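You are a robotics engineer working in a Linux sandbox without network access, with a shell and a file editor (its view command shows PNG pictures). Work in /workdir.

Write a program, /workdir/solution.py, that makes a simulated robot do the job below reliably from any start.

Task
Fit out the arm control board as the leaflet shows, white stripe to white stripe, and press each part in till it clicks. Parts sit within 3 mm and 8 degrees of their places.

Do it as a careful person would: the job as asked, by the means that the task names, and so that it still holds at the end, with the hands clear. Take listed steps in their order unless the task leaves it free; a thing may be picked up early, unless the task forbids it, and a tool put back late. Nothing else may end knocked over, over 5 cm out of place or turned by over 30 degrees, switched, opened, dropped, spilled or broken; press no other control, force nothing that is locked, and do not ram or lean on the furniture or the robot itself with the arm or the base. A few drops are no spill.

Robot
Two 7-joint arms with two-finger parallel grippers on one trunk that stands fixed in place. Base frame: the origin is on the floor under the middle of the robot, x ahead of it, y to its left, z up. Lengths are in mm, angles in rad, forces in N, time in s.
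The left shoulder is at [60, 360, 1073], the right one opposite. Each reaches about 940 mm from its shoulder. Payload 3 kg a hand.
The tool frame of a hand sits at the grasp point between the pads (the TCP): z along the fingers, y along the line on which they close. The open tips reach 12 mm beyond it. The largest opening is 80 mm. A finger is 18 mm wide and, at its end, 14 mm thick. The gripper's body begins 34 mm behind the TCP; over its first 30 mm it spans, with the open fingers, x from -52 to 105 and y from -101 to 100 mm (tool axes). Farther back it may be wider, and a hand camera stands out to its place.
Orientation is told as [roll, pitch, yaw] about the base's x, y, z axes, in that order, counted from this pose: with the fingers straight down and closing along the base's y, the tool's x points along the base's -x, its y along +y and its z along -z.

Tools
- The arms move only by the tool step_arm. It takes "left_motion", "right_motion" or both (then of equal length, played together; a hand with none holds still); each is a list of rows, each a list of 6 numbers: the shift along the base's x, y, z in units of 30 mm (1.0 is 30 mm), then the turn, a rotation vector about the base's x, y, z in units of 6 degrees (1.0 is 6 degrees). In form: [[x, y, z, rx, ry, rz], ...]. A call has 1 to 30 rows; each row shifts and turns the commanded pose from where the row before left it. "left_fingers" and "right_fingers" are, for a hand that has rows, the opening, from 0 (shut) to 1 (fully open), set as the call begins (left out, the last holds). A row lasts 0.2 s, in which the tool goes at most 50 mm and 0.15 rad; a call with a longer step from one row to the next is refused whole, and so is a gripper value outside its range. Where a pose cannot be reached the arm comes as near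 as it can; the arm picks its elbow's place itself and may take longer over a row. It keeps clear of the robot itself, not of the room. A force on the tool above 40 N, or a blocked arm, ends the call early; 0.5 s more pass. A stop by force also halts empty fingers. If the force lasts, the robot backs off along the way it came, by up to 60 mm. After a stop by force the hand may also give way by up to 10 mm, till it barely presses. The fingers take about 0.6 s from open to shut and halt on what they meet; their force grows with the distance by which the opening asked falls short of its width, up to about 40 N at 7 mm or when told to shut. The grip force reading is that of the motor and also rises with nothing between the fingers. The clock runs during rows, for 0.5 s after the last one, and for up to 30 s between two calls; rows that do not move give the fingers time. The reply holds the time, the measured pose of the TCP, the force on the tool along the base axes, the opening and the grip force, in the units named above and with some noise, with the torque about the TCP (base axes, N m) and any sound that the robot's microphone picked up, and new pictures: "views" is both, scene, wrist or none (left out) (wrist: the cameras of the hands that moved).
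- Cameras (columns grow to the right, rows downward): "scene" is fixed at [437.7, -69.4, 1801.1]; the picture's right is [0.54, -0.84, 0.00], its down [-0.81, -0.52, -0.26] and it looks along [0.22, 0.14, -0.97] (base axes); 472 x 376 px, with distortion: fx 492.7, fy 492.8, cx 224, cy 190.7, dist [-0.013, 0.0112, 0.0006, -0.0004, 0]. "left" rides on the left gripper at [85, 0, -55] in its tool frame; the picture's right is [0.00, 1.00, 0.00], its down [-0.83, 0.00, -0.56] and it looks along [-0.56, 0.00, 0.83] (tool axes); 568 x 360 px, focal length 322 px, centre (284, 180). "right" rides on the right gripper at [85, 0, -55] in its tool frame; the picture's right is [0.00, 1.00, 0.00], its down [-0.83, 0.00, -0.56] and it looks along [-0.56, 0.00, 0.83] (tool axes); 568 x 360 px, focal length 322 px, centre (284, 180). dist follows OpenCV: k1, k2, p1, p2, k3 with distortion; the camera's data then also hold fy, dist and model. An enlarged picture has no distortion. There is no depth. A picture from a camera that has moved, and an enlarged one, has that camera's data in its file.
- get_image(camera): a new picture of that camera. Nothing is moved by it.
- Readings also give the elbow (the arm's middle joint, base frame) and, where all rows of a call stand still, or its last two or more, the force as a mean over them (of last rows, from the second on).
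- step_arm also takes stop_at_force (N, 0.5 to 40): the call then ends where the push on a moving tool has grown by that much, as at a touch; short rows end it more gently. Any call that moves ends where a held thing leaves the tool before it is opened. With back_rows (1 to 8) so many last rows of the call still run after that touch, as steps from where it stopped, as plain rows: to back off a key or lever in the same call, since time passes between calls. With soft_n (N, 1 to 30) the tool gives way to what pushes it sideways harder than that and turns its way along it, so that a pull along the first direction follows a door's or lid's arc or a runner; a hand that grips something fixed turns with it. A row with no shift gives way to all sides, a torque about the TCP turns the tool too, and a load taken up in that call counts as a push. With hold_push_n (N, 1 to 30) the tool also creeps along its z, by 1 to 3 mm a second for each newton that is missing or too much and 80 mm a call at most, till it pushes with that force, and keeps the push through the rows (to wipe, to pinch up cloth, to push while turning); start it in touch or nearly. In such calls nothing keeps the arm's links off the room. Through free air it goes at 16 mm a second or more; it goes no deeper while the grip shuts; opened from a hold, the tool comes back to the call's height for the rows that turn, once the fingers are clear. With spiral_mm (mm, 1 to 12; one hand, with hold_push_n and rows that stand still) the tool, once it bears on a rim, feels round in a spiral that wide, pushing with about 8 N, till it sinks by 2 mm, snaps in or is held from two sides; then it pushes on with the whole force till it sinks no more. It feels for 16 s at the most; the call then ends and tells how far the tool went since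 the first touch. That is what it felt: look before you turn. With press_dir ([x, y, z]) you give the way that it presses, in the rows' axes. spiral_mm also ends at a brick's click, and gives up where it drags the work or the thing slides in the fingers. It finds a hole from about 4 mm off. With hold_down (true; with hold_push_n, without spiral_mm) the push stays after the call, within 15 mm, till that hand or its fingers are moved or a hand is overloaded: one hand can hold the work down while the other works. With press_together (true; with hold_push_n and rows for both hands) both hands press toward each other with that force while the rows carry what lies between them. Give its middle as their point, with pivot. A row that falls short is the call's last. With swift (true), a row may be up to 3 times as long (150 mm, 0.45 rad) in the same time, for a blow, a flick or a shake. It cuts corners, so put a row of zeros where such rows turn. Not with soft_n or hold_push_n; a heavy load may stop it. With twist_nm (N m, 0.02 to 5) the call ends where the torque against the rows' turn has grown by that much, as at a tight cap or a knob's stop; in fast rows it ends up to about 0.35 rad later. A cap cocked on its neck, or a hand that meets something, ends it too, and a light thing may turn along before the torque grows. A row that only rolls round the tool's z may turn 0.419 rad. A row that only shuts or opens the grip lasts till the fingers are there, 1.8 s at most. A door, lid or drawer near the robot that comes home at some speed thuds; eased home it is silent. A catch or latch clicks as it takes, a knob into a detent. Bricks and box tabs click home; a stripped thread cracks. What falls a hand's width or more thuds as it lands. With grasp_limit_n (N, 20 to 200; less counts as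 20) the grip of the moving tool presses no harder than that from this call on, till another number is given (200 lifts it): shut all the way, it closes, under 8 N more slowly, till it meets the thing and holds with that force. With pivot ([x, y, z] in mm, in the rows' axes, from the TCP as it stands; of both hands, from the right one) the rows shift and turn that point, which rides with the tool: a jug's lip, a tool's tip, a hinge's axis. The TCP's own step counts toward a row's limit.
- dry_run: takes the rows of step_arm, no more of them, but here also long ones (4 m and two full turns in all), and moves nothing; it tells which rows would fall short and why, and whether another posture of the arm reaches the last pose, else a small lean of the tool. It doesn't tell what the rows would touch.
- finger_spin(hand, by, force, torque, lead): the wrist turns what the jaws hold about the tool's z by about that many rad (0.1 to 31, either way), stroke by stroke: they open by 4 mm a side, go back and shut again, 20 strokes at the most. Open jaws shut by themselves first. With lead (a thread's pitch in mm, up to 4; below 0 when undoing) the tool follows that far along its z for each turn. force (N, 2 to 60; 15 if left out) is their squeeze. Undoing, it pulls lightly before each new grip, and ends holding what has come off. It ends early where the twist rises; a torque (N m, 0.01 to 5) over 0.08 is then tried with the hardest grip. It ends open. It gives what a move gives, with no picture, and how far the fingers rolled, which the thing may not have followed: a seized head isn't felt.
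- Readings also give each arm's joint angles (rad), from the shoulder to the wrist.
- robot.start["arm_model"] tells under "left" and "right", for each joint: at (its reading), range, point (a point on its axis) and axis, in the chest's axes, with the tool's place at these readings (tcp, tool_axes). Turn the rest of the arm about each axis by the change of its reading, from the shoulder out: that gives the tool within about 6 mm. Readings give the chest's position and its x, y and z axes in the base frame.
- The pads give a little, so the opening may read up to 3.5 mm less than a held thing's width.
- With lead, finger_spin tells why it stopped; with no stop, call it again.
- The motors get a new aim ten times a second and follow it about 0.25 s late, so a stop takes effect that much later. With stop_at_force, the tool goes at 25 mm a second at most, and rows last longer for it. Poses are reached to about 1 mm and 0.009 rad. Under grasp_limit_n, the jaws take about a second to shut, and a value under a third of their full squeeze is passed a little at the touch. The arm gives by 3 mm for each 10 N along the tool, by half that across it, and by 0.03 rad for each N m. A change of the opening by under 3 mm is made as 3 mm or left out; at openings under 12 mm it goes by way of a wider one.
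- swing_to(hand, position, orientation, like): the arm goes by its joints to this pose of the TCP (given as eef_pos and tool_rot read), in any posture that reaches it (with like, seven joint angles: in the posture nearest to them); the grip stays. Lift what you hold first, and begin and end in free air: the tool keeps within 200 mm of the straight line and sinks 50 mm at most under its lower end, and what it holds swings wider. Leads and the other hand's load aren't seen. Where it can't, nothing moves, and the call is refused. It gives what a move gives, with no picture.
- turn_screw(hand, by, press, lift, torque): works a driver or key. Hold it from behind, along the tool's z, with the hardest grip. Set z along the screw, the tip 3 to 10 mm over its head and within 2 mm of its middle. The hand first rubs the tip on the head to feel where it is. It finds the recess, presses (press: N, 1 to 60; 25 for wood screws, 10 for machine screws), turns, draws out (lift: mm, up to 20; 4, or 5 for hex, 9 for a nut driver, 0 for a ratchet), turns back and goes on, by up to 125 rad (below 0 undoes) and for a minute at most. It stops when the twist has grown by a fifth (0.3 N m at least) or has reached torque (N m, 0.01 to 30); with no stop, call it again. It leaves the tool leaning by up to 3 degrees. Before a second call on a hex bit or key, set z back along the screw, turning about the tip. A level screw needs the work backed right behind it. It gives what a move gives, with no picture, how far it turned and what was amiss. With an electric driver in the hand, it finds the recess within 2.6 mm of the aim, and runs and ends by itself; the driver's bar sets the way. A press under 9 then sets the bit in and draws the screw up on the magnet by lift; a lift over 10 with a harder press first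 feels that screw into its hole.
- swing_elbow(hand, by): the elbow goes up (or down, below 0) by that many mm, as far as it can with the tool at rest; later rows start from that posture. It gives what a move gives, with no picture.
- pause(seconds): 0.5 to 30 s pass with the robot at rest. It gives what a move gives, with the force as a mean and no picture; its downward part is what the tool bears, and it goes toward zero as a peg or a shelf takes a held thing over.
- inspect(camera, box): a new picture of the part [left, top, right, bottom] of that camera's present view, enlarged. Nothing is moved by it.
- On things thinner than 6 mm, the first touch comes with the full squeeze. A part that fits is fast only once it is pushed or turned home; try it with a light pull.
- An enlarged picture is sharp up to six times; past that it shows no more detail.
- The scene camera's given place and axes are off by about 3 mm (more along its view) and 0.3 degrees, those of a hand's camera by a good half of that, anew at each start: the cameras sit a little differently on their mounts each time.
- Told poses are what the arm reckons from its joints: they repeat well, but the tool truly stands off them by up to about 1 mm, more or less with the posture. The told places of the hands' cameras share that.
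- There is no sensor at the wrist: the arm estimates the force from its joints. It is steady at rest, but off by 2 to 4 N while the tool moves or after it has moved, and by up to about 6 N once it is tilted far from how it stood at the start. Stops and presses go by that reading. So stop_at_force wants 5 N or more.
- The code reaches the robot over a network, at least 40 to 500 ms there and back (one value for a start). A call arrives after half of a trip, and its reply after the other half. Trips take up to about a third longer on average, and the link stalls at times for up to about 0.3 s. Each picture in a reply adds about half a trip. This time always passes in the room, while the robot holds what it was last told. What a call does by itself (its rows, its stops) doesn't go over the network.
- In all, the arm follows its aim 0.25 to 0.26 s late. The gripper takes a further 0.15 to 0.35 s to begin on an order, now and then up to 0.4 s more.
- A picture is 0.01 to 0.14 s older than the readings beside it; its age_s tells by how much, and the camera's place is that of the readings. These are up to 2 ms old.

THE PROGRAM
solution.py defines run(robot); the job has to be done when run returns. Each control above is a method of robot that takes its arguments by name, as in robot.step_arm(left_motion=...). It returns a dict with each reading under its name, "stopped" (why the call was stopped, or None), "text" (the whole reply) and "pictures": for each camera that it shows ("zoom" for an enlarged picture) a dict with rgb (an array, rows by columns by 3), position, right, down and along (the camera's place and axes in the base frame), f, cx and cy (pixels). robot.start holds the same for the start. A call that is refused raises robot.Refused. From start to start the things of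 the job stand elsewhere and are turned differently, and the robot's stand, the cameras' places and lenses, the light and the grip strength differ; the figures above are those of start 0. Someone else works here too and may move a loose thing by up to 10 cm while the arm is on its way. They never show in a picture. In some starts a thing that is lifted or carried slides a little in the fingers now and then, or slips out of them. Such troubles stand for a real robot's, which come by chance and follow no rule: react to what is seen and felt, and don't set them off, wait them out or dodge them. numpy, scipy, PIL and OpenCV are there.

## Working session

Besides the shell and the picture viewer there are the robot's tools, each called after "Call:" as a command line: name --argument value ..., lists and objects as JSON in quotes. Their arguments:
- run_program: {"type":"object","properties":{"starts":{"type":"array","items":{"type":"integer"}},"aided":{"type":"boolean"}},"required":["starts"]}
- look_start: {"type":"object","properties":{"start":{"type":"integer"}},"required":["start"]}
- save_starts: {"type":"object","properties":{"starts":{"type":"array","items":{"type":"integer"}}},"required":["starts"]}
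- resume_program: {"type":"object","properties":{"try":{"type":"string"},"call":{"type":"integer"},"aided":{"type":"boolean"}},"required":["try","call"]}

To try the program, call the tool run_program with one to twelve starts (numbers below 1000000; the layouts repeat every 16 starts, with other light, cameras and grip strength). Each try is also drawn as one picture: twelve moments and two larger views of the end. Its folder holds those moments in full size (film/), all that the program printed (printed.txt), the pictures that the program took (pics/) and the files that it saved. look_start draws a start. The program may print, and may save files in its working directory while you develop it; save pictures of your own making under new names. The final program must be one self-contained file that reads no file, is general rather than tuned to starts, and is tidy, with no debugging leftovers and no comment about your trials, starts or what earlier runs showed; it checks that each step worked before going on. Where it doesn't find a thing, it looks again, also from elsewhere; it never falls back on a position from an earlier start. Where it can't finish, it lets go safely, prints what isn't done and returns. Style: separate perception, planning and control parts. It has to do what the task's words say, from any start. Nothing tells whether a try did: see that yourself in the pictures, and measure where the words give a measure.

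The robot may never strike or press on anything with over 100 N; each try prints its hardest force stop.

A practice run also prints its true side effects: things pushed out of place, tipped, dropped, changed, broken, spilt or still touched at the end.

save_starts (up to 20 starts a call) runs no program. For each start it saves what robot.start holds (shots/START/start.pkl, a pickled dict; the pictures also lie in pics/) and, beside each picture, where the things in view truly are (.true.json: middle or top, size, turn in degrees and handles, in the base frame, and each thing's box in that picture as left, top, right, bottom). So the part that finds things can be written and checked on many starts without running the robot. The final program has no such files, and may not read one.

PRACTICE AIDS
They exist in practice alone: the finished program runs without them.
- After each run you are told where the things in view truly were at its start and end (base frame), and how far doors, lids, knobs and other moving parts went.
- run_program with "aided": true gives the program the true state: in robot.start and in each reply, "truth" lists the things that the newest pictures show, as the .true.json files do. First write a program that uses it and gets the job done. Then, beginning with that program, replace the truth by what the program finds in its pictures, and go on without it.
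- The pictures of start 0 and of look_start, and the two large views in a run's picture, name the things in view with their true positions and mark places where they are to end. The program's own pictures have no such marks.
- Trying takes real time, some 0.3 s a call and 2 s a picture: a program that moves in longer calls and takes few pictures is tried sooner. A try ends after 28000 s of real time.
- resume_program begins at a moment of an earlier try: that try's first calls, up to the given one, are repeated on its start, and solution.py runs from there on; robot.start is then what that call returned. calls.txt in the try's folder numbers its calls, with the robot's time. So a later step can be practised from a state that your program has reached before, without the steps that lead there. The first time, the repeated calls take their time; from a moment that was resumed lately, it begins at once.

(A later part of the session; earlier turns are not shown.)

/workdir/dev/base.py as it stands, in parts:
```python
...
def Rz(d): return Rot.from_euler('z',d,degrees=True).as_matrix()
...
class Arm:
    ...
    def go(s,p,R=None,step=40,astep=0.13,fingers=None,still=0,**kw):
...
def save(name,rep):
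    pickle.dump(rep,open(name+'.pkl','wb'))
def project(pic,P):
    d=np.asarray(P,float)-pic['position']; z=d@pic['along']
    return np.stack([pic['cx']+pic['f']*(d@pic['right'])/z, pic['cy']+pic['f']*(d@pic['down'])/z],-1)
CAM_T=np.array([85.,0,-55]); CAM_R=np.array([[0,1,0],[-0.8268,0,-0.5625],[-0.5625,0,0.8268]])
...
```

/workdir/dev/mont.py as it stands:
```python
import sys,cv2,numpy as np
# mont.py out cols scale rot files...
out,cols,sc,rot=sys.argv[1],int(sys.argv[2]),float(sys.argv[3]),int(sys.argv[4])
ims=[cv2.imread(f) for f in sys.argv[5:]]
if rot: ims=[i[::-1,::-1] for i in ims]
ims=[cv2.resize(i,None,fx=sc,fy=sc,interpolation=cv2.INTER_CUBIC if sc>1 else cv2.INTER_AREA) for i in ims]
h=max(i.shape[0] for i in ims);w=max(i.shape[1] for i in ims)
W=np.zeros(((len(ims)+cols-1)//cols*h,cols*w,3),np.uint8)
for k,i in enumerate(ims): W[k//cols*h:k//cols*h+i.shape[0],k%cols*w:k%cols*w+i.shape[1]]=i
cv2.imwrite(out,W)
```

Call:
run_program --starts '[0]' --aided true

```text
start 0: the program ran to its end; ended at 27 s after 22 calls; force stops 0; side effects: none; picture: runs/006_start0/film.png
truly, at the start (base frame, mm): stepper driver middle [587.0, 150.0, 750.0], turned -78.0 degrees; motor plug middle [506.0, 241.0, 747.0], turned -32.0 degrees; stepper driver middle [474.0, 180.0, 750.0], turned -15.0 degrees; motor plug middle [823.0, 209.0, 747.0], turned -44.0 degrees; stepper driver middle [797.0, 148.0, 750.0], turned 91.0 degrees; motor plug middle [671.0, 308.0, 747.0], turned -6.0 degrees; stepper driver middle [584.0, 332.0, 750.0], turned -111.0 degrees; motor plug middle [482.0, 74.0, 747.0], turned -88.0 degrees; arming plug middle [833.0, -234.0, 747.0], turned -102.0 degrees; blade fuse middle [566.0, 84.0, 744.0], turned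 -167.0 degrees; blade fuse middle [550.0, -71.0, 744.0], turned 11.0 degrees; plug-in relay middle [507.0, 35.0, 754.0], turned -89.0 degrees; plug-in relay middle [531.0, 135.0, 750.0], turned 137.0 degrees; processor module middle [498.0, -70.0, 750.0], turned -78.0 degrees; network module middle [609.0, -256.0, 750.0], turned 99.0 degrees; cooling fan middle [490.0, 330.0, 762.0], turned 156.0 degrees
truly, at the end (base frame, mm): motor plug middle [823.0, 209.0, 747.0], turned -44.0 degrees; stepper driver middle [797.0, 148.0, 750.0], turned 91.0 degrees; motor plug middle [671.0, 308.0, 747.0], turned -6.0 degrees; arming plug middle [833.0, -234.0, 747.0], turned -102.0 degrees; plug-in relay middle [507.0, 35.0, 754.0], turned -89.0 degrees; network module middle [609.0, -256.0, 750.0], turned 99.0 degrees; leaflet middle [965.0, 51.0, 873.0], turned -85.0 degrees; blue roller middle [590.0, -422.0, 759.0], turned 0.0 degrees
 (None, [560.3, -18.9, 913.2], [-0.007, 0.963, -1.583], [0.8, 0.4, 0.8], [-0.017, 0.398, 0.494, 2.154, 1.372, 0.688, 0.836]) 
20 [560.         -16.38304089 911.47152873] (None, [560.4, -17.7, 912.3], [-0.004, 0.962, -1.576], [1.6, -1.7, 3.4], [-0.014, 0.401, 0.494, 2.15, 1.367, 0.688, 0.836]) 
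18 [560.         -14.7447368  910.32437585] (None, [560.9, -15.8, 911.2], [0.005, 0.951, -1.564], [1.1, -4.6, 5.6], [-0.007, 0.405, 0.492, 2.147, 1.356, 0.677, 0.841]) 
time_s: 18.9
left_eef_pos: [560.7, 3.7, 897.8]
left_tool_rot: [0.003, -0.958, -1.574]
left_contact_force: [2.1, 8.2, -7.1]
left_mean force: [2.04, 8.27, -7.05]
left_torque: [0.15, 0.06, -0.34]
left_gripper_width: 20.1
left_gripper_force: 0.4
left_joint angles: [0.267, 0.414, 0.22, 2.115, 1.468, 0.747, -2.344]
left_elbow: [248.9, 289.9, 1330.0]
right_eef_pos: [560.9, -15.8, 911.2]
right_tool_rot: [0.005, 0.951, -1.564]
right_contact_force: [1.1, -4.6, 5.6]
right_mean force: [1.11, -4.63, 5.59]
right_torque: [-0.63, 0.14, 0.26]
right_gripper_width: 23.8
right_gripper_force: 0.1
right_joint angles: [-0.007, 0.405, 0.492, 2.147, 1.356, 0.677, 0.841]
right_elbow: [251.2, -322.2, 1335.0]
right joints allow a turn about the tool's z of: [1.222, -4.538]
chest position: [-0.0, -0.2, 1072.9]
chest axes: [[1.0, 0.0, 0.0], [0.0, 1.0, 0.0], [0.0, 0.0, 1.0]]
50 [560.         -16.85297775 914.14132741] (None, [560.3, -16.2, 912.9], [0.004, 0.88, -1.571], [2.8, -2.9, 2.6], [0.028, 0.384, 0.478, 2.152, 1.286, 0.628, 0.927])
["right joints allow a turn about the tool's z of: [1.047, -6.283]"]
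45 [560.         -15.55634919 915.55634919] (None, [559.7, -15.7, 914.6], [-0.007, 0.784, -1.573], [1.4, -1.2, -0.6], [0.079, 0.365, 0.447, 2.15, 1.154, 0.585, 1.066])
["right joints allow a turn about the tool's z of: [1.047, -6.283]"]
40 [560.         -14.14132741 916.85297775] (None, [558.8, -12.5, 916.7], [0.004, 0.693, -1.573], [-0.1, -0.3, -0.3], [0.136, 0.349, 0.415, 2.154, 1.033, 0.536, 1.201])
["right joints allow a turn about the tool's z of: [0.873, -6.283]"]
35 [560.         -12.6186816  918.02134497] (None, [559.8, -11.4, 918.1], [0.0, 0.616, -1.56], [-0.1, 2.7, -0.3], [0.187, 0.342, 0.374, 2.145, 0.895, 0.531, 1.328])
["right joints allow a turn about the tool's z of: [0.698, -6.283]"]
30 [560.         -11.         919.05255888] (None, [560.3, -11.0, 919.4], [-0.002, 0.529, -1.576], [0.6, 2.9, -1.5], [0.25, 0.332, 0.319, 2.143, 0.749, 0.52, 1.487])
["right joints allow a turn about the tool's z of: [0.524, -6.283]"]
```

```bash
cd /workdir; D=$(ls -d runs/*_start0 | tail -1); cut -c1-600 $D/printed.txt | grep -v "^chest\|torque\|elbow"; python3 dev/mont.py pics/a.png 3 0.8 1 $(ls $D/pics/*.png | tail -6)
```

```text
[[-2.22044605e-16  1.00000000e+00  0.00000000e+00]
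 [ 5.73576436e-01  1.27359553e-16 -8.19152044e-01]
 [-8.19152044e-01 -1.81888292e-16 -5.73576436e-01]] [[-2.22044605e-16  1.00000000e+00  0.00000000e+00]
 [ 5.73576436e-01  1.27359553e-16  8.19152044e-01]
 [ 8.19152044e-01  1.81888292e-16 -5.73576436e-01]]
time_s: 3.7
left_eef_pos: [559.6, 48.9, 934.5]
left_tool_rot: [-0.002, -0.957, -1.567]
left_contact_force: [0.8, 1.0, -2.3]
left_gripper_width: 79.9
left_gripper_force: 0.0
left_joint angles: [0.216, 0.284, 0.178, 2.199, 1.391, 0.831, -2.293]
right_eef_pos: [408.0, -42.0, 1068.0]
right_tool_rot: [0.0, 0.0, 0.0]
right_contact_force: [-0.8, 2.2, 1.1]
right_gripper_width: 79.9
right_gripper_force: 0.1
right_joint angles: [0.637, -0.223, 0.098, 2.327, 0.024, 1.037, 0.719]
time_s: 6.2
left_eef_pos: [560.0, 49.2, 934.5]
left_tool_rot: [-0.002, -0.957, -1.567]
left_contact_force: [0.4, 0.9, -2.4]
left_gripper_width: 79.9
left_gripper_force: 0.1
left_joint angles: [0.216, 0.286, 0.178, 2.199, 1.391, 0.831, -2.292]
right_eef_pos: [560.0, -74.3, 951.4]
right_tool_rot: [-0.002, 0.958, -1.571]
right_contact_force: [0.1, 4.7, -1.0]
right_gripper_width: 79.9
right_gripper_force: 0.1
right_joint angles: [-0.101, 0.25, 0.454, 2.234, 1.293, 0.82, 0.883]
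(None, [560.5, 0.4, 899.7], [0.004, -0.964, -1.579], [1.7, 1.5, -0.9], [0.269, 0.414, 0.223, 2.112, 1.468, 0.752, -2.344])
{'stopped': None, 'text': 'every row is in reach', 'every row is in reach': '', 'truth': [{'name': 'stepper driver', 'centre': [587.0, 150.0, 750.0], 'size': [16.0, 23.0, 22.0], 'yaw': -78.0, 'tilt': 97, 'foot_top_z': [741.0, 759.0]}, {'name': 'motor plug', 'centre': [506.0, 241.0, 747.0], 'size': [22.0, 10.0, 21.0], 'yaw': -32.0, 'tilt': 90, 'foot_top_z': [742.0, 752.0]}, {'name': 'stepper driver', 'centre': [474.0, 180.0, 750.0], 'size': [16.0, 23.0, 22.0], 'yaw': -15.0, 'tilt': 97, 'foot_top_z': [741.0, 759.0]}, {'name': 'motor plug', 'centre': [823.0, 209.0, 747.0], 'size': [22.0, 10.0, 21
60 [560.         -49.14912266 934.41458618] (None, [559.6, -48.6, 934.8], [0.0, 0.956, -1.567], [2.5, 3.0, 0.1], [-0.063, 0.312, 0.473, 2.203, 1.323, 0.759, 0.866]) 
40 [560.         -32.76608177 922.94305745] (None, [559.7, -32.6, 922.5], [0.005, 0.969, -1.573], [0.7, 3.5, 0.4], [-0.042, 0.358, 0.489, 2.18, 1.367, 0.721, 0.833]) 
30 [560.         -24.57456133 917.20729309] (None, [560.7, -24.4, 917.4], [0.002, 0.957, -1.567], [2.3, 2.3, 0.6], [-0.023, 0.382, 0.489, 2.161, 1.349, 0.702, 0.846]) 
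25 [560.         -20.47880111 914.33941091] (None, [559.7, -21.0, 914.7], [0.002, 0.957, -1.567], [2.0, 3.9, 0.1], [-0.017, 0.391, 0.49, 2.157, 1.356, 0.693, 0.84]) 
22 [560.         -18.02134497 912.6186816 ] (None, [560.3, -18.9, 913.2], [-0.007, 0.963, -1.583], [0.8, 0.4, 0.8], [-0.017, 0.398, 0.494, 2.154, 1.372, 0.688, 0.836]) 
20 [560.         -16.38304089 911.47152873] (None, [560.4, -17.7, 912.3], [-0.004, 0.962, -1.576], [1.6, -1.7, 3.4], [-0.014, 0.401, 0.494, 2.15, 1.367, 0.688, 0.836]) 
18 [560.         -14.7447368  910.32437585] (None, [560.9, -15.8, 911.2], [0.005, 0.951, -1.564], [1.1, -4.6, 5.6], [-0.007, 0.405, 0.492, 2.147, 1.356, 0.677, 0.841]) 
time_s: 18.9
left_eef_pos: [560.7, 3.7, 897.8]
left_tool_rot: [0.003, -0.958, -1.574]
left_contact_force: [2.1, 8.2, -7.1]
left_mean force: [2.04, 8.27, -7.05]
left_gripper_width: 20.1
left_gripper_force: 0.4
left_joint angles: [0.267, 0.414, 0.22, 2.115, 1.468, 0.747, -2.344]
right_eef_pos: [560.9, -15.8, 911.2]
right_tool_rot: [0.005, 0.951, -1.564]
right_contact_force: [1.1, -4.6, 5.6]
right_mean force: [1.11, -4.63, 5.59]
right_gripper_width: 23.8
right_gripper_force: 0.1
right_joint angles: [-0.007, 0.405, 0.492, 2.147, 1.356, 0.677, 0.841]
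right joints allow a turn about the tool's z of: [1.222, -4.538]
50 [560.         -16.85297775 914.14132741] (None, [560.3, -16.2, 912.9], [0.004, 0.88, -1.571], [2.8, -2.9, 2.6], [0.028, 0.384, 0.478, 2.152, 1.286, 0.628, 0.927])
["right joints allow a turn about the tool's z of: [1.047, -6.283]"]
45 [560.         -15.55634919 915.55634919] (None, [559.7, -15.7, 914.6], [-0.007, 0.784, -1.573], [1.4, -1.2, -0.6], [0.079, 0.365, 0.447, 2.15, 1.154, 0.585, 1.066])
["right joints allow a turn about the tool's z of: [1.047, -6.283]"]
40 [560.         -14.14132741 916.85297775] (None, [558.8, -12.5, 916.7], [0.004, 0.693, -1.573], [-0.1, -0.3, -0.3], [0.136, 0.349, 0.415, 2.154, 1.033, 0.536, 1.201])
["right joints allow a turn about the tool's z of: [0.873, -6.283]"]
35 [560.         -12.6186816  918.02134497] (None, [559.8, -11.4, 918.1], [0.0, 0.616, -1.56], [-0.1, 2.7, -0.3], [0.187, 0.342, 0.374, 2.145, 0.895, 0.531, 1.328])
["right joints allow a turn about the tool's z of: [0.698, -6.283]"]
30 [560.         -11.         919.05255888] (None, [560.3, -11.0, 919.4], [-0.002, 0.529, -1.576], [0.6, 2.9, -1.5], [0.25, 0.332, 0.319, 2.143, 0.749, 0.52, 1.487])
["right joints allow a turn about the tool's z of: [0.524, -6.283]"]
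```

View /workdir/pics/a.png

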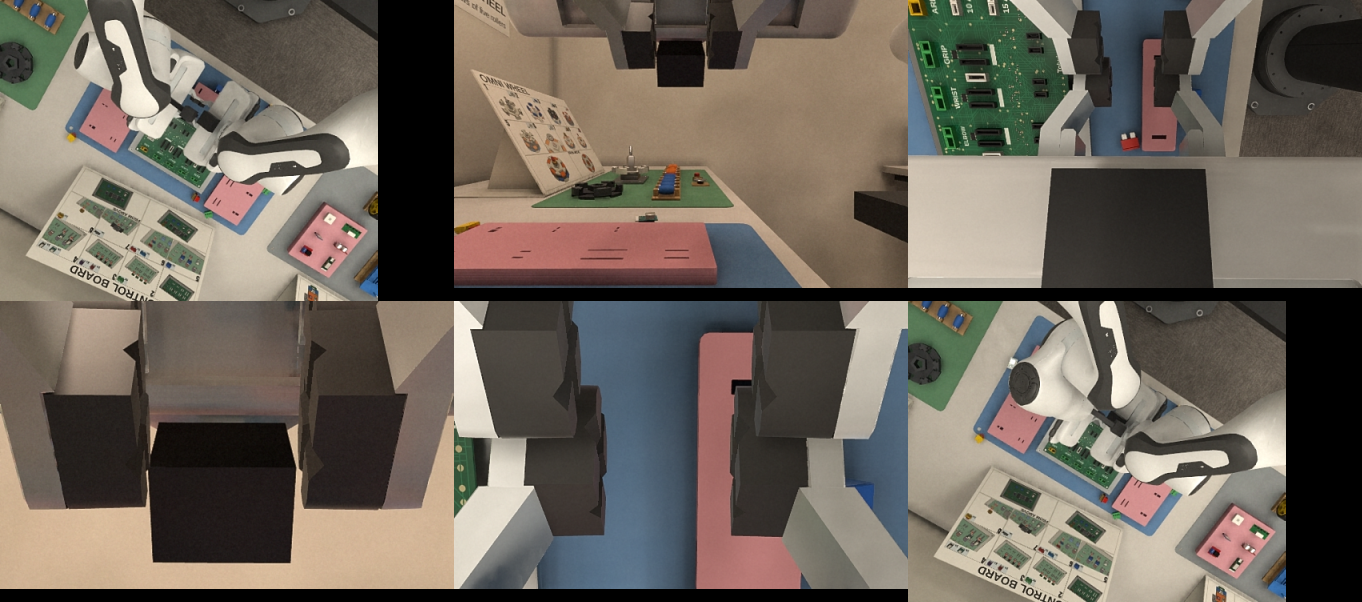

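```bash
cd /workdir; cat >> dev/base.py <<'E'
def lookat(c,P,up):
    c=np.array(c,float)
    a=np.array(P,float)-c; a/=np.linalg.norm(a); r=np.cross(a,up); r/=np.linalg.norm(r); d=np.cross(a,r)
    R=np.array([r,d,a]).T@CAM_R
    U,_,V=np.linalg.svd(R); R=U@V
    return c-R@CAM_T,R
def ortho(pic,z,x0,x1,y0,y1,res):
    xs=np.arange(x1,x0,-res); ys=np.arange(y1,y0,-res)
    X,Y=np.meshgrid(xs,ys,indexing='ij')
    uv=project(pic,np.stack([X,Y,np.full_like(X,z)],-1)).astype(np.float32)
    return cv2.remap(pic['rgb'],uv[...,0]-.5,uv[...,1]-.5,cv2.INTER_LINEAR),xs,ys
def rough_board(pic):
    im,xs,ys=ortho(pic,760,250,1000,-450,450,2)
    f=cv2.GaussianBlur(im,(0,0),1.5).astype(float)+4
    g=(np.log(f[...,1]/f[...,0])>.2)&(np.log(f[...,1]/f[...,2])>.15)
    g=cv2.morphologyEx(g.astype(np.uint8),cv2.MORPH_CLOSE,np.ones((5,5)))
    g=cv2.morphologyEx(g,cv2.MORPH_OPEN,np.ones((9,9)))
    best=None
    for c in cv2.findContours(g,cv2.RETR_EXTERNAL,cv2.CHAIN_APPROX_SIMPLE)[0]:
        (u,v),(w,h),a=cv2.minAreaRect(c)
        x,y=xs[0]-2*v,ys[0]-2*u
        sc=abs(max(w,h)*2-200)+abs(min(w,h)*2-130)+abs(y)*.3
        if w<h: a-=90
        if best is None or sc<best[0]: best=(sc,x,y,-((a+90)%180-90),w*2,h*2)
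    return best
E
cat dev/base.py > solution.py; cat >> solution.py <<'E'
def run(robot):
    L=Arm(robot,'left'); R=Arm(robot,'right')
    L.go([400,500,1050])
    R.go(*lookat([470,0,1200],[560,0,742],[-1,0,0]),still=2)
    r=robot.get_image(camera='right'); pic=r['pictures']['right']; D={'over':pic}
    b=rough_board(pic); print(b)
    B=np.array([b[1],b[2],760]); Y=Rz(b[3])
    R.go(*lookat(B+Y@[-20,0,270],B,Y@[-1,0,0]),still=2)
    D['board']=robot.inspect(camera='right',box=[130,60,438,255])['pictures']['zoom']
    D['board1']=robot.get_image(camera='right')['pictures']['right']
    R.go(*lookat(B+Y@[-80,0,290],B+Y@[250,0,170],[0,0,-1]),still=2)
    D['leaf']=robot.get_image(camera='right')['pictures']['right']
    D['leafz']=robot.inspect(camera='right',box=[170,60,398,240])['pictures']['zoom']
    D['b']=b
    save('D',D)
E
```

```text
(no output)
```

Call:
run_program --starts '[0,1,2,3,4,5,6,7,8,9,10,11]' --aided true

```text
start 0: the program ran to its end; ended at 9 s after 9 calls; force stops 0; side effects: none; picture: runs/007_start0/film.png
truly, at the start (base frame, mm): stepper driver middle [587.0, 150.0, 750.0], turned -78.0 degrees; motor plug middle [506.0, 241.0, 747.0], turned -32.0 degrees; stepper driver middle [474.0, 180.0, 750.0], turned -15.0 degrees; motor plug middle [823.0, 209.0, 747.0], turned -44.0 degrees; stepper driver middle [797.0, 148.0, 750.0], turned 91.0 degrees; motor plug middle [671.0, 308.0, 747.0], turned -6.0 degrees; stepper driver middle [584.0, 332.0, 750.0], turned -111.0 degrees; motor plug middle [482.0, 74.0, 747.0], turned -88.0 degrees; arming plug middle [833.0, -234.0, 747.0], turned -102.0 degrees; blade fuse middle [566.0, 84.0, 744.0], turned -167.0 degrees; blade fuse middle [550.0, -71.0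, 744.0], turned 11.0 degrees; plug-in relay middle [507.0, 35.0, 754.0], turned -89.0 degrees; plug-in relay middle [531.0, 135.0, 750.0], turned 137.0 degrees; processor module middle [498.0, -70.0, 750.0], turned -78.0 degrees; network module middle [609.0, -256.0, 750.0], turned 99.0 degrees; cooling fan middle [490.0, 330.0, 762.0], turned 156.0 degrees
truly, at the end (base frame, mm): stepper driver middle [587.0, 150.0, 750.0], turned -78.0 degrees; motor plug middle [506.0, 241.0, 747.0], turned -32.0 degrees; stepper driver middle [474.0, 180.0, 750.0], turned -15.0 degrees; motor plug middle [823.0, 209.0, 747.0], turned -44.0 degrees; stepper driver middle [797.0, 148.0, 750.0], turned 91.0 degrees; motor plug middle [671.0, 308.0, 747.0], turned -6.0 degrees; stepper driver middle [584.0, 332.0, 750.0], turned -111.0 degrees; arming plug middle [833.0, -234.0, 747.0], turned -102.0 degrees; blade fuse middle [566.0, 84.0, 744.0], turned -167.0 degrees; plug-in relay middle [531.0, 135.0, 750.0], turned 137.0 degrees; network module middle [609.0, -256.0, 750.0], turned 99.0 degrees; cooling fan middle [490.0, 330.0, 762.0], turned 156.0 degrees; rover wheel middle [536.0, 596.0, 778.0], turned -180.0 degrees; ball caster middle [638.0, 498.0, 760.0], turned -90.0 degrees; line sensor middle [636.0, 578.0, 769.0], turned -90.0 degrees; drive motor middle [534.0, 685.0, 753.0], turned 8.0 degrees
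(np.float64(23.1), np.float64(694.0), np.float64(37.0), -0.0, 136.0, 206.0)

start 1: the program ran to its end; ended at 13 s after 9 calls; force stops 0; side effects: none; picture: runs/007_start1/film.png
truly, at the start (base frame, mm): stepper driver middle [567.0, 124.0, 750.0], turned -144.0 degrees; motor plug middle [809.0, 308.0, 747.0], turned -37.0 degrees; stepper driver middle [505.0, 219.0, 750.0], turned 26.0 degrees; motor plug middle [508.0, 312.0, 747.0], turned 39.0 degrees; stepper driver middle [798.0, 148.0, 753.0], turned 15.0 degrees; motor plug middle [584.0, -38.0, 747.0], turned -139.0 degrees; stepper driver middle [513.0, -50.0, 750.0], turned -169.0 degrees; motor plug middle [762.0, 326.0, 747.0], turned 13.0 degrees; arming plug middle [703.0, -252.0, 747.0], turned -127.0 degrees; blade fuse middle [616.0, -237.0, 744.0], turned -170.0 degrees; blade fuse middle [614.0, 62.0, 752.0], turned 7.0 degrees; plug-in relay middle [767.0, -262.0, 750.0], turned 162.0 degrees; plug-in relay middle [781.0, -31.0, 758.0], turned -149.0 degrees; processor module middle [491.0, 132.0, 750.0], turned -62.0 degrees; network module middle [723.0, 170.0, 752.0], turned -82.0 degrees; cooling fan middle [672.0, 327.0, 763.0], turned 164.0 degrees
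truly, at the end (base frame, mm): stepper driver middle [567.0, 124.0, 750.0], turned -144.0 degrees; motor plug middle [809.0, 308.0, 747.0], turned -37.0 degrees; stepper driver middle [505.0, 219.0, 750.0], turned 26.0 degrees; motor plug middle [508.0, 312.0, 747.0], turned 39.0 degrees; stepper driver middle [798.0, 148.0, 753.0], turned 15.0 degrees; motor plug middle [762.0, 326.0, 747.0], turned 13.0 degrees; arming plug middle [703.0, -252.0, 747.0], turned -127.0 degrees; blade fuse middle [616.0, -237.0, 744.0], turned -170.0 degrees; blade fuse middle [614.0, 62.0, 752.0], turned 7.0 degrees; plug-in relay middle [767.0, -262.0, 750.0], turned 162.0 degrees; plug-in relay middle [781.0, -31.0, 758.0], turned -149.0 degrees; processor module middle [491.0, 132.0, 750.0], turned -62.0 degrees; network module middle [723.0, 170.0, 752.0], turned -82.0 degrees; cooling fan middle [672.0, 327.0, 763.0], turned 164.0 degrees; rover wheel middle [536.0, 596.0, 778.0], turned -180.0 degrees; ball caster middle [638.0, 498.0, 760.0], turned -90.0 degrees
(np.float64(24.5), np.float64(695.0), np.float64(35.0), -0.0, 138.0, 206.0)

start 2: the program ran to its end; ended at 9 s after 9 calls; force stops 0; side effects: none; picture: runs/007_start2/film.png
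truly, at the start (base frame, mm): stepper driver middle [400.0, 222.0, 750.0], turned -10.0 degrees; motor plug middle [618.0, 373.0, 745.0], turned -175.0 degrees; stepper driver middle [504.0, 317.0, 750.0], turned -82.0 degrees; motor plug middle [394.0, 303.0, 747.0], turned -174.0 degrees; stepper driver middle [662.0, 171.0, 752.0], turned 94.0 degrees; motor plug middle [382.0, 77.0, 747.0], turned -128.0 degrees; stepper driver middle [568.0, 328.0, 750.0], turned -19.0 degrees; motor plug middle [642.0, 308.0, 747.0], turned 4.0 degrees; arming plug middle [587.0, -96.0, 751.0], turned 47.0 degrees; blade fuse middle [476.0, 105.0, 744.0], turned -73.0 degrees; blade fuse middle [396.0, -199.0, 744.0], turned 32.0 degrees; plug-in relay middle [570.0, -245.0, 750.0], turned 32.0 degrees; plug-in relay middle [509.0, 4.0, 758.0], turned 99.0 degrees; processor module middle [720.0, -16.0, 750.0], turned -154.0 degrees; network module middle [466.0, -64.0, 750.0], turned 43.0 degrees; cooling fan middle [375.0, -102.0, 762.0], turned -120.0 degrees
truly, at the end (base frame, mm): stepper driver middle [400.0, 222.0, 750.0], turned -10.0 degrees; motor plug middle [618.0, 373.0, 745.0], turned -175.0 degrees; stepper driver middle [504.0, 317.0, 750.0], turned -82.0 degrees; motor plug middle [394.0, 303.0, 747.0], turned -174.0 degrees; stepper driver middle [662.0, 171.0, 752.0], turned 94.0 degrees; motor plug middle [382.0, 77.0, 747.0], turned -128.0 degrees; stepper driver middle [568.0, 328.0, 750.0], turned -19.0 degrees; motor plug middle [642.0, 308.0, 747.0], turned 4.0 degrees; blade fuse middle [476.0, 105.0, 744.0], turned -73.0 degrees; blade fuse middle [396.0, -199.0, 744.0], turned 32.0 degrees; plug-in relay middle [570.0, -245.0, 750.0],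 turned 32.0 degrees; plug-in relay middle [509.0, 4.0, 758.0], turned 99.0 degrees; processor module middle [720.0, -16.0, 750.0], turned -154.0 degrees; cooling fan middle [375.0, -102.0, 762.0], turned -120.0 degrees; rover wheel middle [436.0, 596.0, 778.0], turned -180.0 degrees; ball caster middle [538.0, 498.0, 760.0], turned -90.0 degrees
(np.float64(23.1), np.float64(596.0), np.float64(37.0), -0.0, 136.0, 206.0)

start 3: the program ran to its end; ended at 10 s after 9 calls; force stops 0; side effects: none; picture: runs/007_start3/film.png
truly, at the start (base frame, mm): stepper driver middle [377.0, -58.0, 750.0], turned 107.0 degrees; motor plug middle [596.0, 164.0, 751.0], turned 0.0 degrees; stepper driver middle [442.0, -26.0, 753.0], turned -170.0 degrees; motor plug middle [460.0, 68.0, 755.0], turned -180.0 degrees; stepper driver middle [327.0, 145.0, 750.0], turned 173.0 degrees; motor plug middle [651.0, 326.0, 747.0], turned -55.0 degrees; stepper driver middle [604.0, 316.0, 750.0], turned -103.0 degrees; motor plug middle [397.0, 311.0, 747.0], turned 33.0 degrees; arming plug middle [348.0, -187.0, 747.0], turned -25.0 degrees; blade fuse middle [524.0, -85.0, 752.0], turned 152.0 degrees; blade fuse middle [422.0, 19.0, 744.0], turned -51.0 degrees; plug-in relay middle [574.0, -96.0, 754.0], turned 148.0 degrees; plug-in relay middle [397.0, 108.0, 750.0], turned -52.0 degrees; processor module middle [590.0, -267.0, 750.0], turned -170.0 degrees; network module middle [477.0, -264.0, 750.0], turned -118.0 degrees; cooling fan middle [467.0, 138.0, 766.0], turned -118.0 degrees
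truly, at the end (base frame, mm): stepper driver middle [377.0, -58.0, 750.0], turned 107.0 degrees; motor plug middle [596.0, 164.0, 751.0], turned 0.0 degrees; stepper driver middle [442.0, -26.0, 753.0], turned -170.0 degrees; motor plug middle [460.0, 68.0, 755.0], turned -180.0 degrees; stepper driver middle [327.0, 145.0, 750.0], turned 173.0 degrees; motor plug middle [651.0, 326.0, 747.0], turned -55.0 degrees; stepper driver middle [604.0, 316.0, 750.0], turned -103.0 degrees; motor plug middle [397.0, 311.0, 747.0], turned 33.0 degrees; arming plug middle [348.0, -187.0, 747.0], turned -25.0 degrees; blade fuse middle [422.0, 19.0, 744.0], turned -51.0 degrees; plug-in relay middle [397.0, 108.0, 750.0], turned -52.0 degrees; cooling fan middle [467.0, 138.0, 766.0], turned -118.0 degrees; rover wheel middle [386.0, 596.0, 778.0], turned -180.0 degrees; ball caster middle [488.0, 498.0, 760.0], turned -90.0 degrees; line sensor middle [486.0, 578.0, 769.0], turned -90.0 degrees; radio board middle [546.0, 500.0, 779.0], turned -90.0 degrees
(np.float64(39.0), np.float64(547.0), np.float64(50.0), -0.0, 134.0, 180.0)

start 4: the program ran to its end; ended at 12 s after 9 calls; force stops 0; side effects: none; picture: runs/007_start4/film.png
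truly, at the start (base frame, mm): stepper driver middle [748.0, 14.0, 750.0], turned 36.0 degrees; motor plug middle [771.0, 120.0, 747.0], turned -106.0 degrees; stepper driver middle [558.0, -56.0, 756.0], turned 23.0 degrees; motor plug middle [726.0, 112.0, 752.0], turned -23.0 degrees; stepper driver middle [542.0, -101.0, 750.0], turned 153.0 degrees; motor plug middle [735.0, 264.0, 747.0], turned 142.0 degrees; stepper driver middle [428.0, -59.0, 750.0], turned -147.0 degrees; motor plug middle [535.0, 28.0, 747.0], turned -95.0 degrees; arming plug middle [753.0, -124.0, 747.0], turned -20.0 degrees; blade fuse middle [510.0, -130.0, 744.0], turned -78.0 degrees; blade fuse middle [437.0, -255.0, 744.0], turned 79.0 degrees; plug-in relay middle [472.0, -128.0, 750.0], turned 161.0 degrees; plug-in relay middle [728.0, -70.0, 758.0], turned -80.0 degrees; processor module middle [630.0, -322.0, 749.0], turned -31.0 degrees; network module middle [589.0, 120.0, 752.0], turned 75.0 degrees; cooling fan middle [446.0, 88.0, 762.0], turned 167.0 degrees
truly, at the end (base frame, mm): stepper driver middle [748.0, 14.0, 750.0], turned 36.0 degrees; motor plug middle [771.0, 120.0, 747.0], turned -106.0 degrees; motor plug middle [726.0, 112.0, 752.0], turned -23.0 degrees; motor plug middle [735.0, 264.0, 747.0], turned 142.0 degrees; motor plug middle [535.0, 28.0, 747.0], turned -95.0 degrees; blade fuse middle [437.0, -255.0, 744.0], turned 79.0 degrees; plug-in relay middle [728.0, -70.0, 758.0], turned -80.0 degrees; processor module middle [630.0, -322.0, 749.0], turned -31.0 degrees; network module middle [589.0, 120.0, 752.0], turned 75.0 degrees; cooling fan middle [446.0, 88.0, 762.0], turned 167.0 degrees; rover wheel middle [486.0, 546.0, 778.0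], turned -180.0 degrees; leaflet middle [908.0, 11.0, 873.0], turned -91.0 degrees; line sensor middle [586.0, 528.0, 769.0], turned -90.0 degrees; ball caster middle [588.0, 448.0, 760.0], turned -90.0 degrees; range finder middle [642.0, 530.0, 774.0], turned -90.0 degrees; radio board middle [646.0, 450.0, 779.0], turned -90.0 degrees
(np.float64(15.1), np.float64(649.0), np.float64(-17.0), -0.0, 134.0, 206.0)

start 5: the program ran to its end; ended at 9 s after 9 calls; force stops 0; side effects: none; picture: runs/007_start5/film.png
truly, at the start (base frame, mm): stepper driver middle [750.0, 391.0, 749.0], turned 146.0 degrees; motor plug middle [638.0, 361.0, 747.0], turned -156.0 degrees; stepper driver middle [575.0, 14.0, 750.0], turned -160.0 degrees; motor plug middle [839.0, 337.0, 746.0], turned 11.0 degrees; stepper driver middle [576.0, 176.0, 750.0], turned -178.0 degrees; motor plug middle [478.0, 121.0, 747.0], turned -28.0 degrees; stepper driver middle [482.0, 198.0, 750.0], turned 81.0 degrees; motor plug middle [486.0, 346.0, 747.0], turned 125.0 degrees; arming plug middle [788.0, 11.0, 752.0], turned 154.0 degrees; blade fuse middle [544.0, -30.0, 744.0], turned -154.0 degrees; blade fuse middle [476.0, -90.0, 744.0], turned -41.0 degrees; plug-in relay middle [792.0, 206.0, 752.0], turned -64.0 degrees; plug-in relay middle [704.0, -202.0, 750.0], turned 162.0 degrees; processor module middle [512.0, -167.0, 754.0], turned 137.0 degrees; network module middle [654.0, -188.0, 753.0], turned -13.0 degrees; cooling fan middle [535.0, 85.0, 770.0], turned -90.0 degrees
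truly, at the end (base frame, mm): stepper driver middle [750.0, 391.0, 749.0], turned 146.0 degrees; motor plug middle [638.0, 361.0, 747.0], turned -156.0 degrees; stepper driver middle [575.0, 14.0, 750.0], turned -160.0 degrees; motor plug middle [839.0, 337.0, 746.0], turned 11.0 degrees; stepper driver middle [576.0, 176.0, 750.0], turned -178.0 degrees; motor plug middle [478.0, 121.0, 747.0], turned -28.0 degrees; stepper driver middle [482.0, 198.0, 750.0], turned 81.0 degrees; motor plug middle [486.0, 346.0, 747.0], turned 125.0 degrees; arming plug middle [788.0, 11.0, 752.0], turned 154.0 degrees; blade fuse middle [544.0, -30.0, 744.0], turned -154.0 degrees; plug-in relay middle [792.0, 206.0, 752.0], turned -64.0 degrees; plug-in relay middle [704.0, -202.0, 750.0], turned 162.0 degrees; cooling fan middle [535.0, 85.0, 770.0], turned -90.0 degrees; rover wheel middle [536.0, 646.0, 778.0], turned -180.0 degrees; ball caster middle [638.0, 548.0, 760.0], turned -90.0 degrees; line sensor middle [636.0, 628.0, 769.0], turned -90.0 degrees
(np.float64(48.4), np.float64(696.0), np.float64(88.0), -0.0, 140.0, 212.0)

start 6: the program ran to its end; ended at 9 s after 9 calls; force stops 0; side effects: none; picture: runs/007_start6/film.png
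truly, at the start (base frame, mm): stepper driver middle [697.0, 311.0, 750.0], turned -108.0 degrees; motor plug middle [546.0, 333.0, 747.0], turned -109.0 degrees; stepper driver middle [378.0, 304.0, 750.0], turned -119.0 degrees; motor plug middle [399.0, 247.0, 747.0], turned -65.0 degrees; stepper driver middle [501.0, 9.0, 754.0], turned 165.0 degrees; motor plug middle [465.0, -61.0, 747.0], turned 100.0 degrees; stepper driver middle [636.0, 340.0, 749.0], turned 33.0 degrees; motor plug middle [465.0, 130.0, 747.0], turned -160.0 degrees; arming plug middle [601.0, -94.0, 752.0], turned -98.0 degrees; blade fuse middle [706.0, 36.0, 744.0], turned -68.0 degrees; blade fuse middle [421.0, 143.0, 744.0], turned -45.0 degrees; plug-in relay middle [527.0, -93.0, 756.0], turned 19.0 degrees; plug-in relay middle [692.0, -244.0, 750.0], turned 24.0 degrees; processor module middle [479.0, -261.0, 750.0], turned -167.0 degrees; network module middle [401.0, -9.0, 750.0], turned 93.0 degrees; cooling fan middle [679.0, 158.0, 763.0], turned -18.0 degrees
truly, at the end (base frame, mm): stepper driver middle [697.0, 311.0, 750.0], turned -108.0 degrees; motor plug middle [546.0, 333.0, 747.0], turned -109.0 degrees; stepper driver middle [378.0, 304.0, 750.0], turned -119.0 degrees; motor plug middle [399.0, 247.0, 747.0], turned -65.0 degrees; stepper driver middle [501.0, 9.0, 754.0], turned 165.0 degrees; motor plug middle [465.0, -61.0, 747.0], turned 100.0 degrees; stepper driver middle [636.0, 340.0, 749.0], turned 33.0 degrees; motor plug middle [465.0, 130.0, 747.0], turned -160.0 degrees; blade fuse middle [706.0, 36.0, 744.0], turned -68.0 degrees; blade fuse middle [421.0, 143.0, 744.0], turned -45.0 degrees; network module middle [401.0, -9.0, 750.0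], turned 93.0 degrees; cooling fan middle [679.0, 158.0, 763.0], turned -18.0 degrees; ball caster middle [538.0, 498.0, 760.0], turned -90.0 degrees; leaflet middle [847.0, 8.0, 873.0], turned -89.0 degrees; line sensor middle [536.0, 578.0, 769.0], turned -90.0 degrees; radio board middle [596.0, 500.0, 779.0], turned -90.0 degrees
(np.float64(18.799999999999997), np.float64(599.0), np.float64(36.0), -0.0, 130.0, 208.0)

start 7: the program ran to its end; ended at 9 s after 9 calls; force stops 0; side effects: none; picture: runs/007_start7/film.png
truly, at the start (base frame, mm): stepper driver middle [655.0, 215.0, 754.0], turned 88.0 degrees; motor plug middle [769.0, 344.0, 747.0], turned -64.0 degrees; stepper driver middle [452.0, 262.0, 750.0], turned -61.0 degrees; motor plug middle [524.0, 129.0, 747.0], turned 6.0 degrees; stepper driver middle [452.0, 185.0, 750.0], turned 76.0 degrees; motor plug middle [700.0, 217.0, 750.0], turned 180.0 degrees; stepper driver middle [597.0, 393.0, 748.0], turned 71.0 degrees; motor plug middle [561.0, 74.0, 755.0], turned -13.0 degrees; arming plug middle [588.0, -46.0, 751.0], turned -19.0 degrees; blade fuse middle [473.0, -198.0, 744.0], turned -157.0 degrees; blade fuse middle [764.0, 89.0, 744.0], turned -118.0 degrees; plug-in relay middle [542.0, 174.0, 751.0], turned 148.0 degrees; plug-in relay middle [687.0, -219.0, 749.0], turned 104.0 degrees; processor module middle [483.0, -21.0, 750.0], turned -93.0 degrees; network module middle [456.0, 32.0, 752.0], turned -169.0 degrees; cooling fan middle [432.0, -72.0, 762.0], turned 1.0 degrees
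truly, at the end (base frame, mm): stepper driver middle [655.0, 215.0, 754.0], turned 88.0 degrees; motor plug middle [769.0, 344.0, 747.0], turned -64.0 degrees; stepper driver middle [452.0, 262.0, 750.0], turned -61.0 degrees; motor plug middle [524.0, 129.0, 747.0], turned 6.0 degrees; stepper driver middle [452.0, 185.0, 750.0], turned 76.0 degrees; motor plug middle [700.0, 217.0, 750.0], turned 180.0 degrees; stepper driver middle [597.0, 393.0, 748.0], turned 71.0 degrees; motor plug middle [561.0, 74.0, 755.0], turned -13.0 degrees; arming plug middle [588.0, -46.0, 751.0], turned -19.0 degrees; blade fuse middle [473.0, -198.0, 744.0], turned -157.0 degrees; blade fuse middle [764.0, 89.0, 744.0], turned -118.0 degrees; plug-in relay middle [542.0, 174.0, 751.0], turned 148.0 degrees; plug-in relay middle [687.0, -219.0, 749.0], turned 104.0 degrees; processor module middle [483.0, -21.0, 750.0], turned -93.0 degrees; network module middle [456.0, 32.0, 752.0], turned -169.0 degrees; cooling fan middle [432.0, -72.0, 762.0], turned 1.0 degrees
(np.float64(67.2), np.float64(636.0), np.float64(84.0), -0.0, 164.0, 208.0)

start 8: the program ran to its end; ended at 11 s after 9 calls; force stops 0; side effects: none; picture: runs/007_start8/film.png
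truly, at the start (base frame, mm): stepper driver middle [655.0, 100.0, 750.0], turned 69.0 degrees; motor plug middle [424.0, 117.0, 747.0], turned 179.0 degrees; stepper driver middle [373.0, 120.0, 750.0], turned -11.0 degrees; motor plug middle [576.0, 260.0, 747.0], turned -137.0 degrees; stepper driver middle [466.0, -135.0, 758.0], turned -116.0 degrees; motor plug middle [478.0, 280.0, 747.0], turned -23.0 degrees; stepper driver middle [385.0, -116.0, 750.0], turned 17.0 degrees; motor plug middle [347.0, 13.0, 747.0], turned 38.0 degrees; arming plug middle [387.0, -295.0, 747.0], turned 8.0 degrees; blade fuse middle [676.0, -24.0, 744.0], turned 123.0 degrees; blade fuse middle [465.0, 72.0, 752.0], turned 10.0 degrees; plug-in relay middle [644.0, 14.0, 750.0], turned 177.0 degrees; plug-in relay middle [379.0, 74.0, 750.0], turned 28.0 degrees; processor module middle [682.0, -292.0, 750.0], turned -65.0 degrees; network module middle [660.0, -48.0, 750.0], turned 9.0 degrees; cooling fan middle [455.0, -60.0, 766.0], turned 101.0 degrees
truly, at the end (base frame, mm): stepper driver middle [655.0, 100.0, 750.0], turned 69.0 degrees; motor plug middle [424.0, 117.0, 747.0], turned 179.0 degrees; stepper driver middle [373.0, 120.0, 750.0], turned -11.0 degrees; motor plug middle [576.0, 260.0, 747.0], turned -137.0 degrees; stepper driver middle [466.0, -135.0, 758.0], turned -116.0 degrees; motor plug middle [478.0, 280.0, 747.0], turned -23.0 degrees; stepper driver middle [385.0, -116.0, 750.0], turned 17.0 degrees; motor plug middle [347.0, 13.0, 747.0], turned 38.0 degrees; arming plug middle [387.0, -295.0, 747.0], turned 8.0 degrees; blade fuse middle [676.0, -24.0, 744.0], turned 123.0 degrees; blade fuse middle [465.0, 72.0, 752.0], turned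 10.0 degrees; plug-in relay middle [644.0, 14.0, 750.0], turned 177.0 degrees; plug-in relay middle [379.0, 74.0, 750.0], turned 28.0 degrees; processor module middle [682.0, -292.0, 750.0], turned -65.0 degrees; network module middle [660.0, -48.0, 750.0], turned 9.0 degrees; cooling fan middle [455.0, -60.0, 766.0], turned 101.0 degrees
(np.float64(26.0), np.float64(544.0), np.float64(0.0), -0.0, 136.0, 180.0)

start 9: the program ran to its end; ended at 11 s after 9 calls; force stops 0; side effects: none; picture: runs/007_start9/film.png
truly, at the start (base frame, mm): stepper driver middle [674.0, -19.0, 758.0], turned 10.0 degrees; motor plug middle [701.0, 40.0, 747.0], turned 163.0 degrees; stepper driver middle [643.0, 53.0, 758.0], turned 22.0 degrees; motor plug middle [737.0, 102.0, 746.0], turned 61.0 degrees; stepper driver middle [409.0, 46.0, 750.0], turned 121.0 degrees; motor plug middle [380.0, 148.0, 747.0], turned -28.0 degrees; stepper driver middle [381.0, 206.0, 750.0], turned -60.0 degrees; motor plug middle [404.0, -4.0, 747.0], turned -100.0 degrees; arming plug middle [388.0, -240.0, 747.0], turned 138.0 degrees; blade fuse middle [406.0, -294.0, 744.0], turned -27.0 degrees; blade fuse middle [623.0, -193.0, 749.0], turned 101.0 degrees; plug-in relay middle [568.0, -344.0, 750.0], turned 36.0 degrees; plug-in relay middle [430.0, -177.0, 750.0], turned -15.0 degrees; processor module middle [366.0, -131.0, 750.0], turned -52.0 degrees; network module middle [478.0, -362.0, 750.0], turned 10.0 degrees; cooling fan middle [488.0, -72.0, 760.0], turned -103.0 degrees
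truly, at the end (base frame, mm): stepper driver middle [674.0, -19.0, 758.0], turned 10.0 degrees; motor plug middle [701.0, 40.0, 747.0], turned 163.0 degrees; stepper driver middle [643.0, 53.0, 758.0], turned 22.0 degrees; motor plug middle [737.0, 102.0, 746.0], turned 61.0 degrees; stepper driver middle [409.0, 46.0, 750.0], turned 121.0 degrees; motor plug middle [380.0, 148.0, 747.0], turned -28.0 degrees; stepper driver middle [381.0, 206.0, 750.0], turned -60.0 degrees; motor plug middle [404.0, -4.0, 747.0], turned -100.0 degrees; arming plug middle [388.0, -240.0, 747.0], turned 138.0 degrees; blade fuse middle [406.0, -294.0, 744.0], turned -27.0 degrees; plug-in relay middle [430.0, -177.0, 750.0], turned -15.0 degrees; processor module middle [366.0, -131.0, 750.0], turned -52.0 degrees; cooling fan middle [488.0, -72.0, 760.0], turned -103.0 degrees; rover wheel middle [436.0, 496.0, 778.0], turned -180.0 degrees; line sensor middle [536.0, 478.0, 769.0], turned -90.0 degrees; ball caster middle [538.0, 398.0, 760.0], turned -90.0 degrees
(np.float64(37.5), np.float64(597.0), np.float64(-65.0), -0.0, 138.0, 210.0)

start 10: the program ran to its end; ended at 10 s after 9 calls; force stops 0; side effects: none; picture: runs/007_start10/film.png
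truly, at the start (base frame, mm): stepper driver middle [623.0, 364.0, 750.0], turned -154.0 degrees; motor plug middle [360.0, 236.0, 747.0], turned 130.0 degrees; stepper driver middle [445.0, 131.0, 753.0], turned -168.0 degrees; motor plug middle [451.0, 385.0, 747.0], turned 154.0 degrees; stepper driver middle [658.0, 160.0, 750.0], turned 33.0 degrees; stepper driver middle [314.0, 278.0, 750.0], turned -141.0 degrees; motor plug middle [568.0, 382.0, 747.0], turned 50.0 degrees; arming plug middle [521.0, -41.0, 754.0], turned 140.0 degrees; blade fuse middle [417.0, -22.0, 744.0], turned 176.0 degrees; blade fuse middle [662.0, 36.0, 744.0], turned 159.0 degrees; plug-in relay middle [425.0, 24.0, 750.0], turned -51.0 degrees; plug-in relay middle [650.0, 90.0, 750.0], turned 81.0 degrees; processor module middle [324.0, -102.0, 750.0], turned -49.0 degrees; network module middle [322.0, 61.0, 750.0], turned 14.0 degrees; cooling fan middle [377.0, 148.0, 763.0], turned 11.0 degrees; ball caster middle [488.0, 548.0, 760.0], turned -90.0 degrees
truly, at the end (base frame, mm): stepper driver middle [623.0, 364.0, 750.0], turned -154.0 degrees; motor plug middle [360.0, 236.0, 747.0], turned 130.0 degrees; stepper driver middle [445.0, 131.0, 753.0], turned -168.0 degrees; motor plug middle [451.0, 385.0, 747.0], turned 154.0 degrees; stepper driver middle [658.0, 160.0, 750.0], turned 33.0 degrees; motor plug middle [357.0, 351.0, 747.0], turned 65.0 degrees; stepper driver middle [314.0, 278.0, 750.0], turned -141.0 degrees; motor plug middle [568.0, 382.0, 747.0], turned 50.0 degrees; blade fuse middle [417.0, -22.0, 744.0], turned 176.0 degrees; blade fuse middle [662.0, 36.0, 744.0], turned 159.0 degrees; plug-in relay middle [425.0, 24.0, 750.0], turned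 -51.0 degrees; plug-in relay middle [650.0, 90.0, 750.0], turned 81.0 degrees; processor module middle [324.0, -102.0, 750.0], turned -49.0 degrees; network module middle [322.0, 61.0, 750.0], turned 14.0 degrees; cooling fan middle [377.0, 148.0, 763.0], turned 11.0 degrees; ball caster middle [488.0, 548.0, 760.0], turned -90.0 degrees
(np.float64(87.5), np.float64(577.0), np.float64(85.0), -0.0, 74.0, 206.0)

start 11: the program ran to its end; ended at 13 s after 9 calls; force stops 0; side effects: none; picture: runs/007_start11/film.png
truly, at the start (base frame, mm): stepper driver middle [806.0, 231.0, 750.0], turned -28.0 degrees; motor plug middle [805.0, -112.0, 747.0], turned -165.0 degrees; stepper driver middle [677.0, 225.0, 750.0], turned 86.0 degrees; motor plug middle [487.0, 162.0, 747.0], turned 175.0 degrees; stepper driver middle [594.0, -78.0, 752.0], turned 174.0 degrees; motor plug middle [631.0, 231.0, 747.0], turned 115.0 degrees; stepper driver middle [568.0, -157.0, 750.0], turned -118.0 degrees; motor plug middle [485.0, 65.0, 747.0], turned 85.0 degrees; arming plug middle [794.0, -183.0, 750.0], turned 123.0 degrees; blade fuse middle [470.0, -7.0, 744.0], turned 3.0 degrees; blade fuse middle [796.0, -343.0, 744.0], turned 48.0 degrees; plug-in relay middle [815.0, 5.0, 750.0], turned -47.0 degrees; plug-in relay middle [630.0, -374.0, 749.0], turned -88.0 degrees; processor module middle [563.0, -345.0, 754.0], turned 42.0 degrees; network module middle [684.0, -372.0, 749.0], turned 59.0 degrees; cooling fan middle [550.0, 35.0, 763.0], turned -93.0 degrees
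truly, at the end (base frame, mm): stepper driver middle [806.0, 231.0, 750.0], turned -28.0 degrees; motor plug middle [805.0, -112.0, 747.0], turned -165.0 degrees; stepper driver middle [677.0, 225.0, 750.0], turned 86.0 degrees; motor plug middle [487.0, 162.0, 747.0], turned 175.0 degrees; stepper driver middle [594.0, -78.0, 752.0], turned 174.0 degrees; motor plug middle [631.0, 231.0, 747.0], turned 115.0 degrees; stepper driver middle [568.0, -157.0, 750.0], turned -118.0 degrees; motor plug middle [485.0, 65.0, 747.0], turned 85.0 degrees; arming plug middle [794.0, -183.0, 750.0], turned 123.0 degrees; blade fuse middle [470.0, -7.0, 744.0], turned 3.0 degrees; blade fuse middle [796.0, -343.0, 744.0], turned 48.0 degrees; plug-in relay middle [815.0, 5.0, 750.0], turned -47.0 degrees; plug-in relay middle [630.0, -374.0, 749.0], turned -88.0 degrees; processor module middle [563.0, -345.0, 754.0], turned 42.0 degrees; network module middle [684.0, -372.0, 749.0], turned 59.0 degrees; cooling fan middle [550.0, 35.0, 763.0], turned -93.0 degrees
(np.float64(30.9), np.float64(696.0), np.float64(-63.0), -0.0, 136.0, 206.0)
```

```bash
cd /workdir; for d in $(ls -d runs/* | tail -12); do echo $d $(cat $d/printed.txt); done; python3 - <<'E'
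import pickle,glob,cv2,numpy as np
ds=sorted(glob.glob('runs/*/D.pkl'))
for key,name,sc in(('leafz','a',.9),('board','b',.7),('over','c',.7)):
    ims=[cv2.resize(pickle.load(open(d,'rb'))[key]['rgb'][::-1,::-1,::-1],None,fx=sc,fy=sc,interpolation=cv2.INTER_AREA) for d in ds]
    cv2.imwrite(f'pics/{name}.png',np.vstack([np.hstack(ims[i:i+4]) for i in range(0,12,4)]))
E
```

```text
runs/007_start0 (np.float64(23.1), np.float64(694.0), np.float64(37.0), -0.0, 136.0, 206.0)
runs/007_start1 (np.float64(24.5), np.float64(695.0), np.float64(35.0), -0.0, 138.0, 206.0)
runs/007_start10 (np.float64(87.5), np.float64(577.0), np.float64(85.0), -0.0, 74.0, 206.0)
runs/007_start11 (np.float64(30.9), np.float64(696.0), np.float64(-63.0), -0.0, 136.0, 206.0)
runs/007_start2 (np.float64(23.1), np.float64(596.0), np.float64(37.0), -0.0, 136.0, 206.0)
runs/007_start3 (np.float64(39.0), np.float64(547.0), np.float64(50.0), -0.0, 134.0, 180.0)
runs/007_start4 (np.float64(15.1), np.float64(649.0), np.float64(-17.0), -0.0, 134.0, 206.0)
runs/007_start5 (np.float64(48.4), np.float64(696.0), np.float64(88.0), -0.0, 140.0, 212.0)
runs/007_start6 (np.float64(18.799999999999997), np.float64(599.0), np.float64(36.0), -0.0, 130.0, 208.0)
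runs/007_start7 (np.float64(67.2), np.float64(636.0), np.float64(84.0), -0.0, 164.0, 208.0)
runs/007_start8 (np.float64(26.0), np.float64(544.0), np.float64(0.0), -0.0, 136.0, 180.0)
runs/007_start9 (np.float64(37.5), np.float64(597.0), np.float64(-65.0), -0.0, 138.0, 210.0)
```

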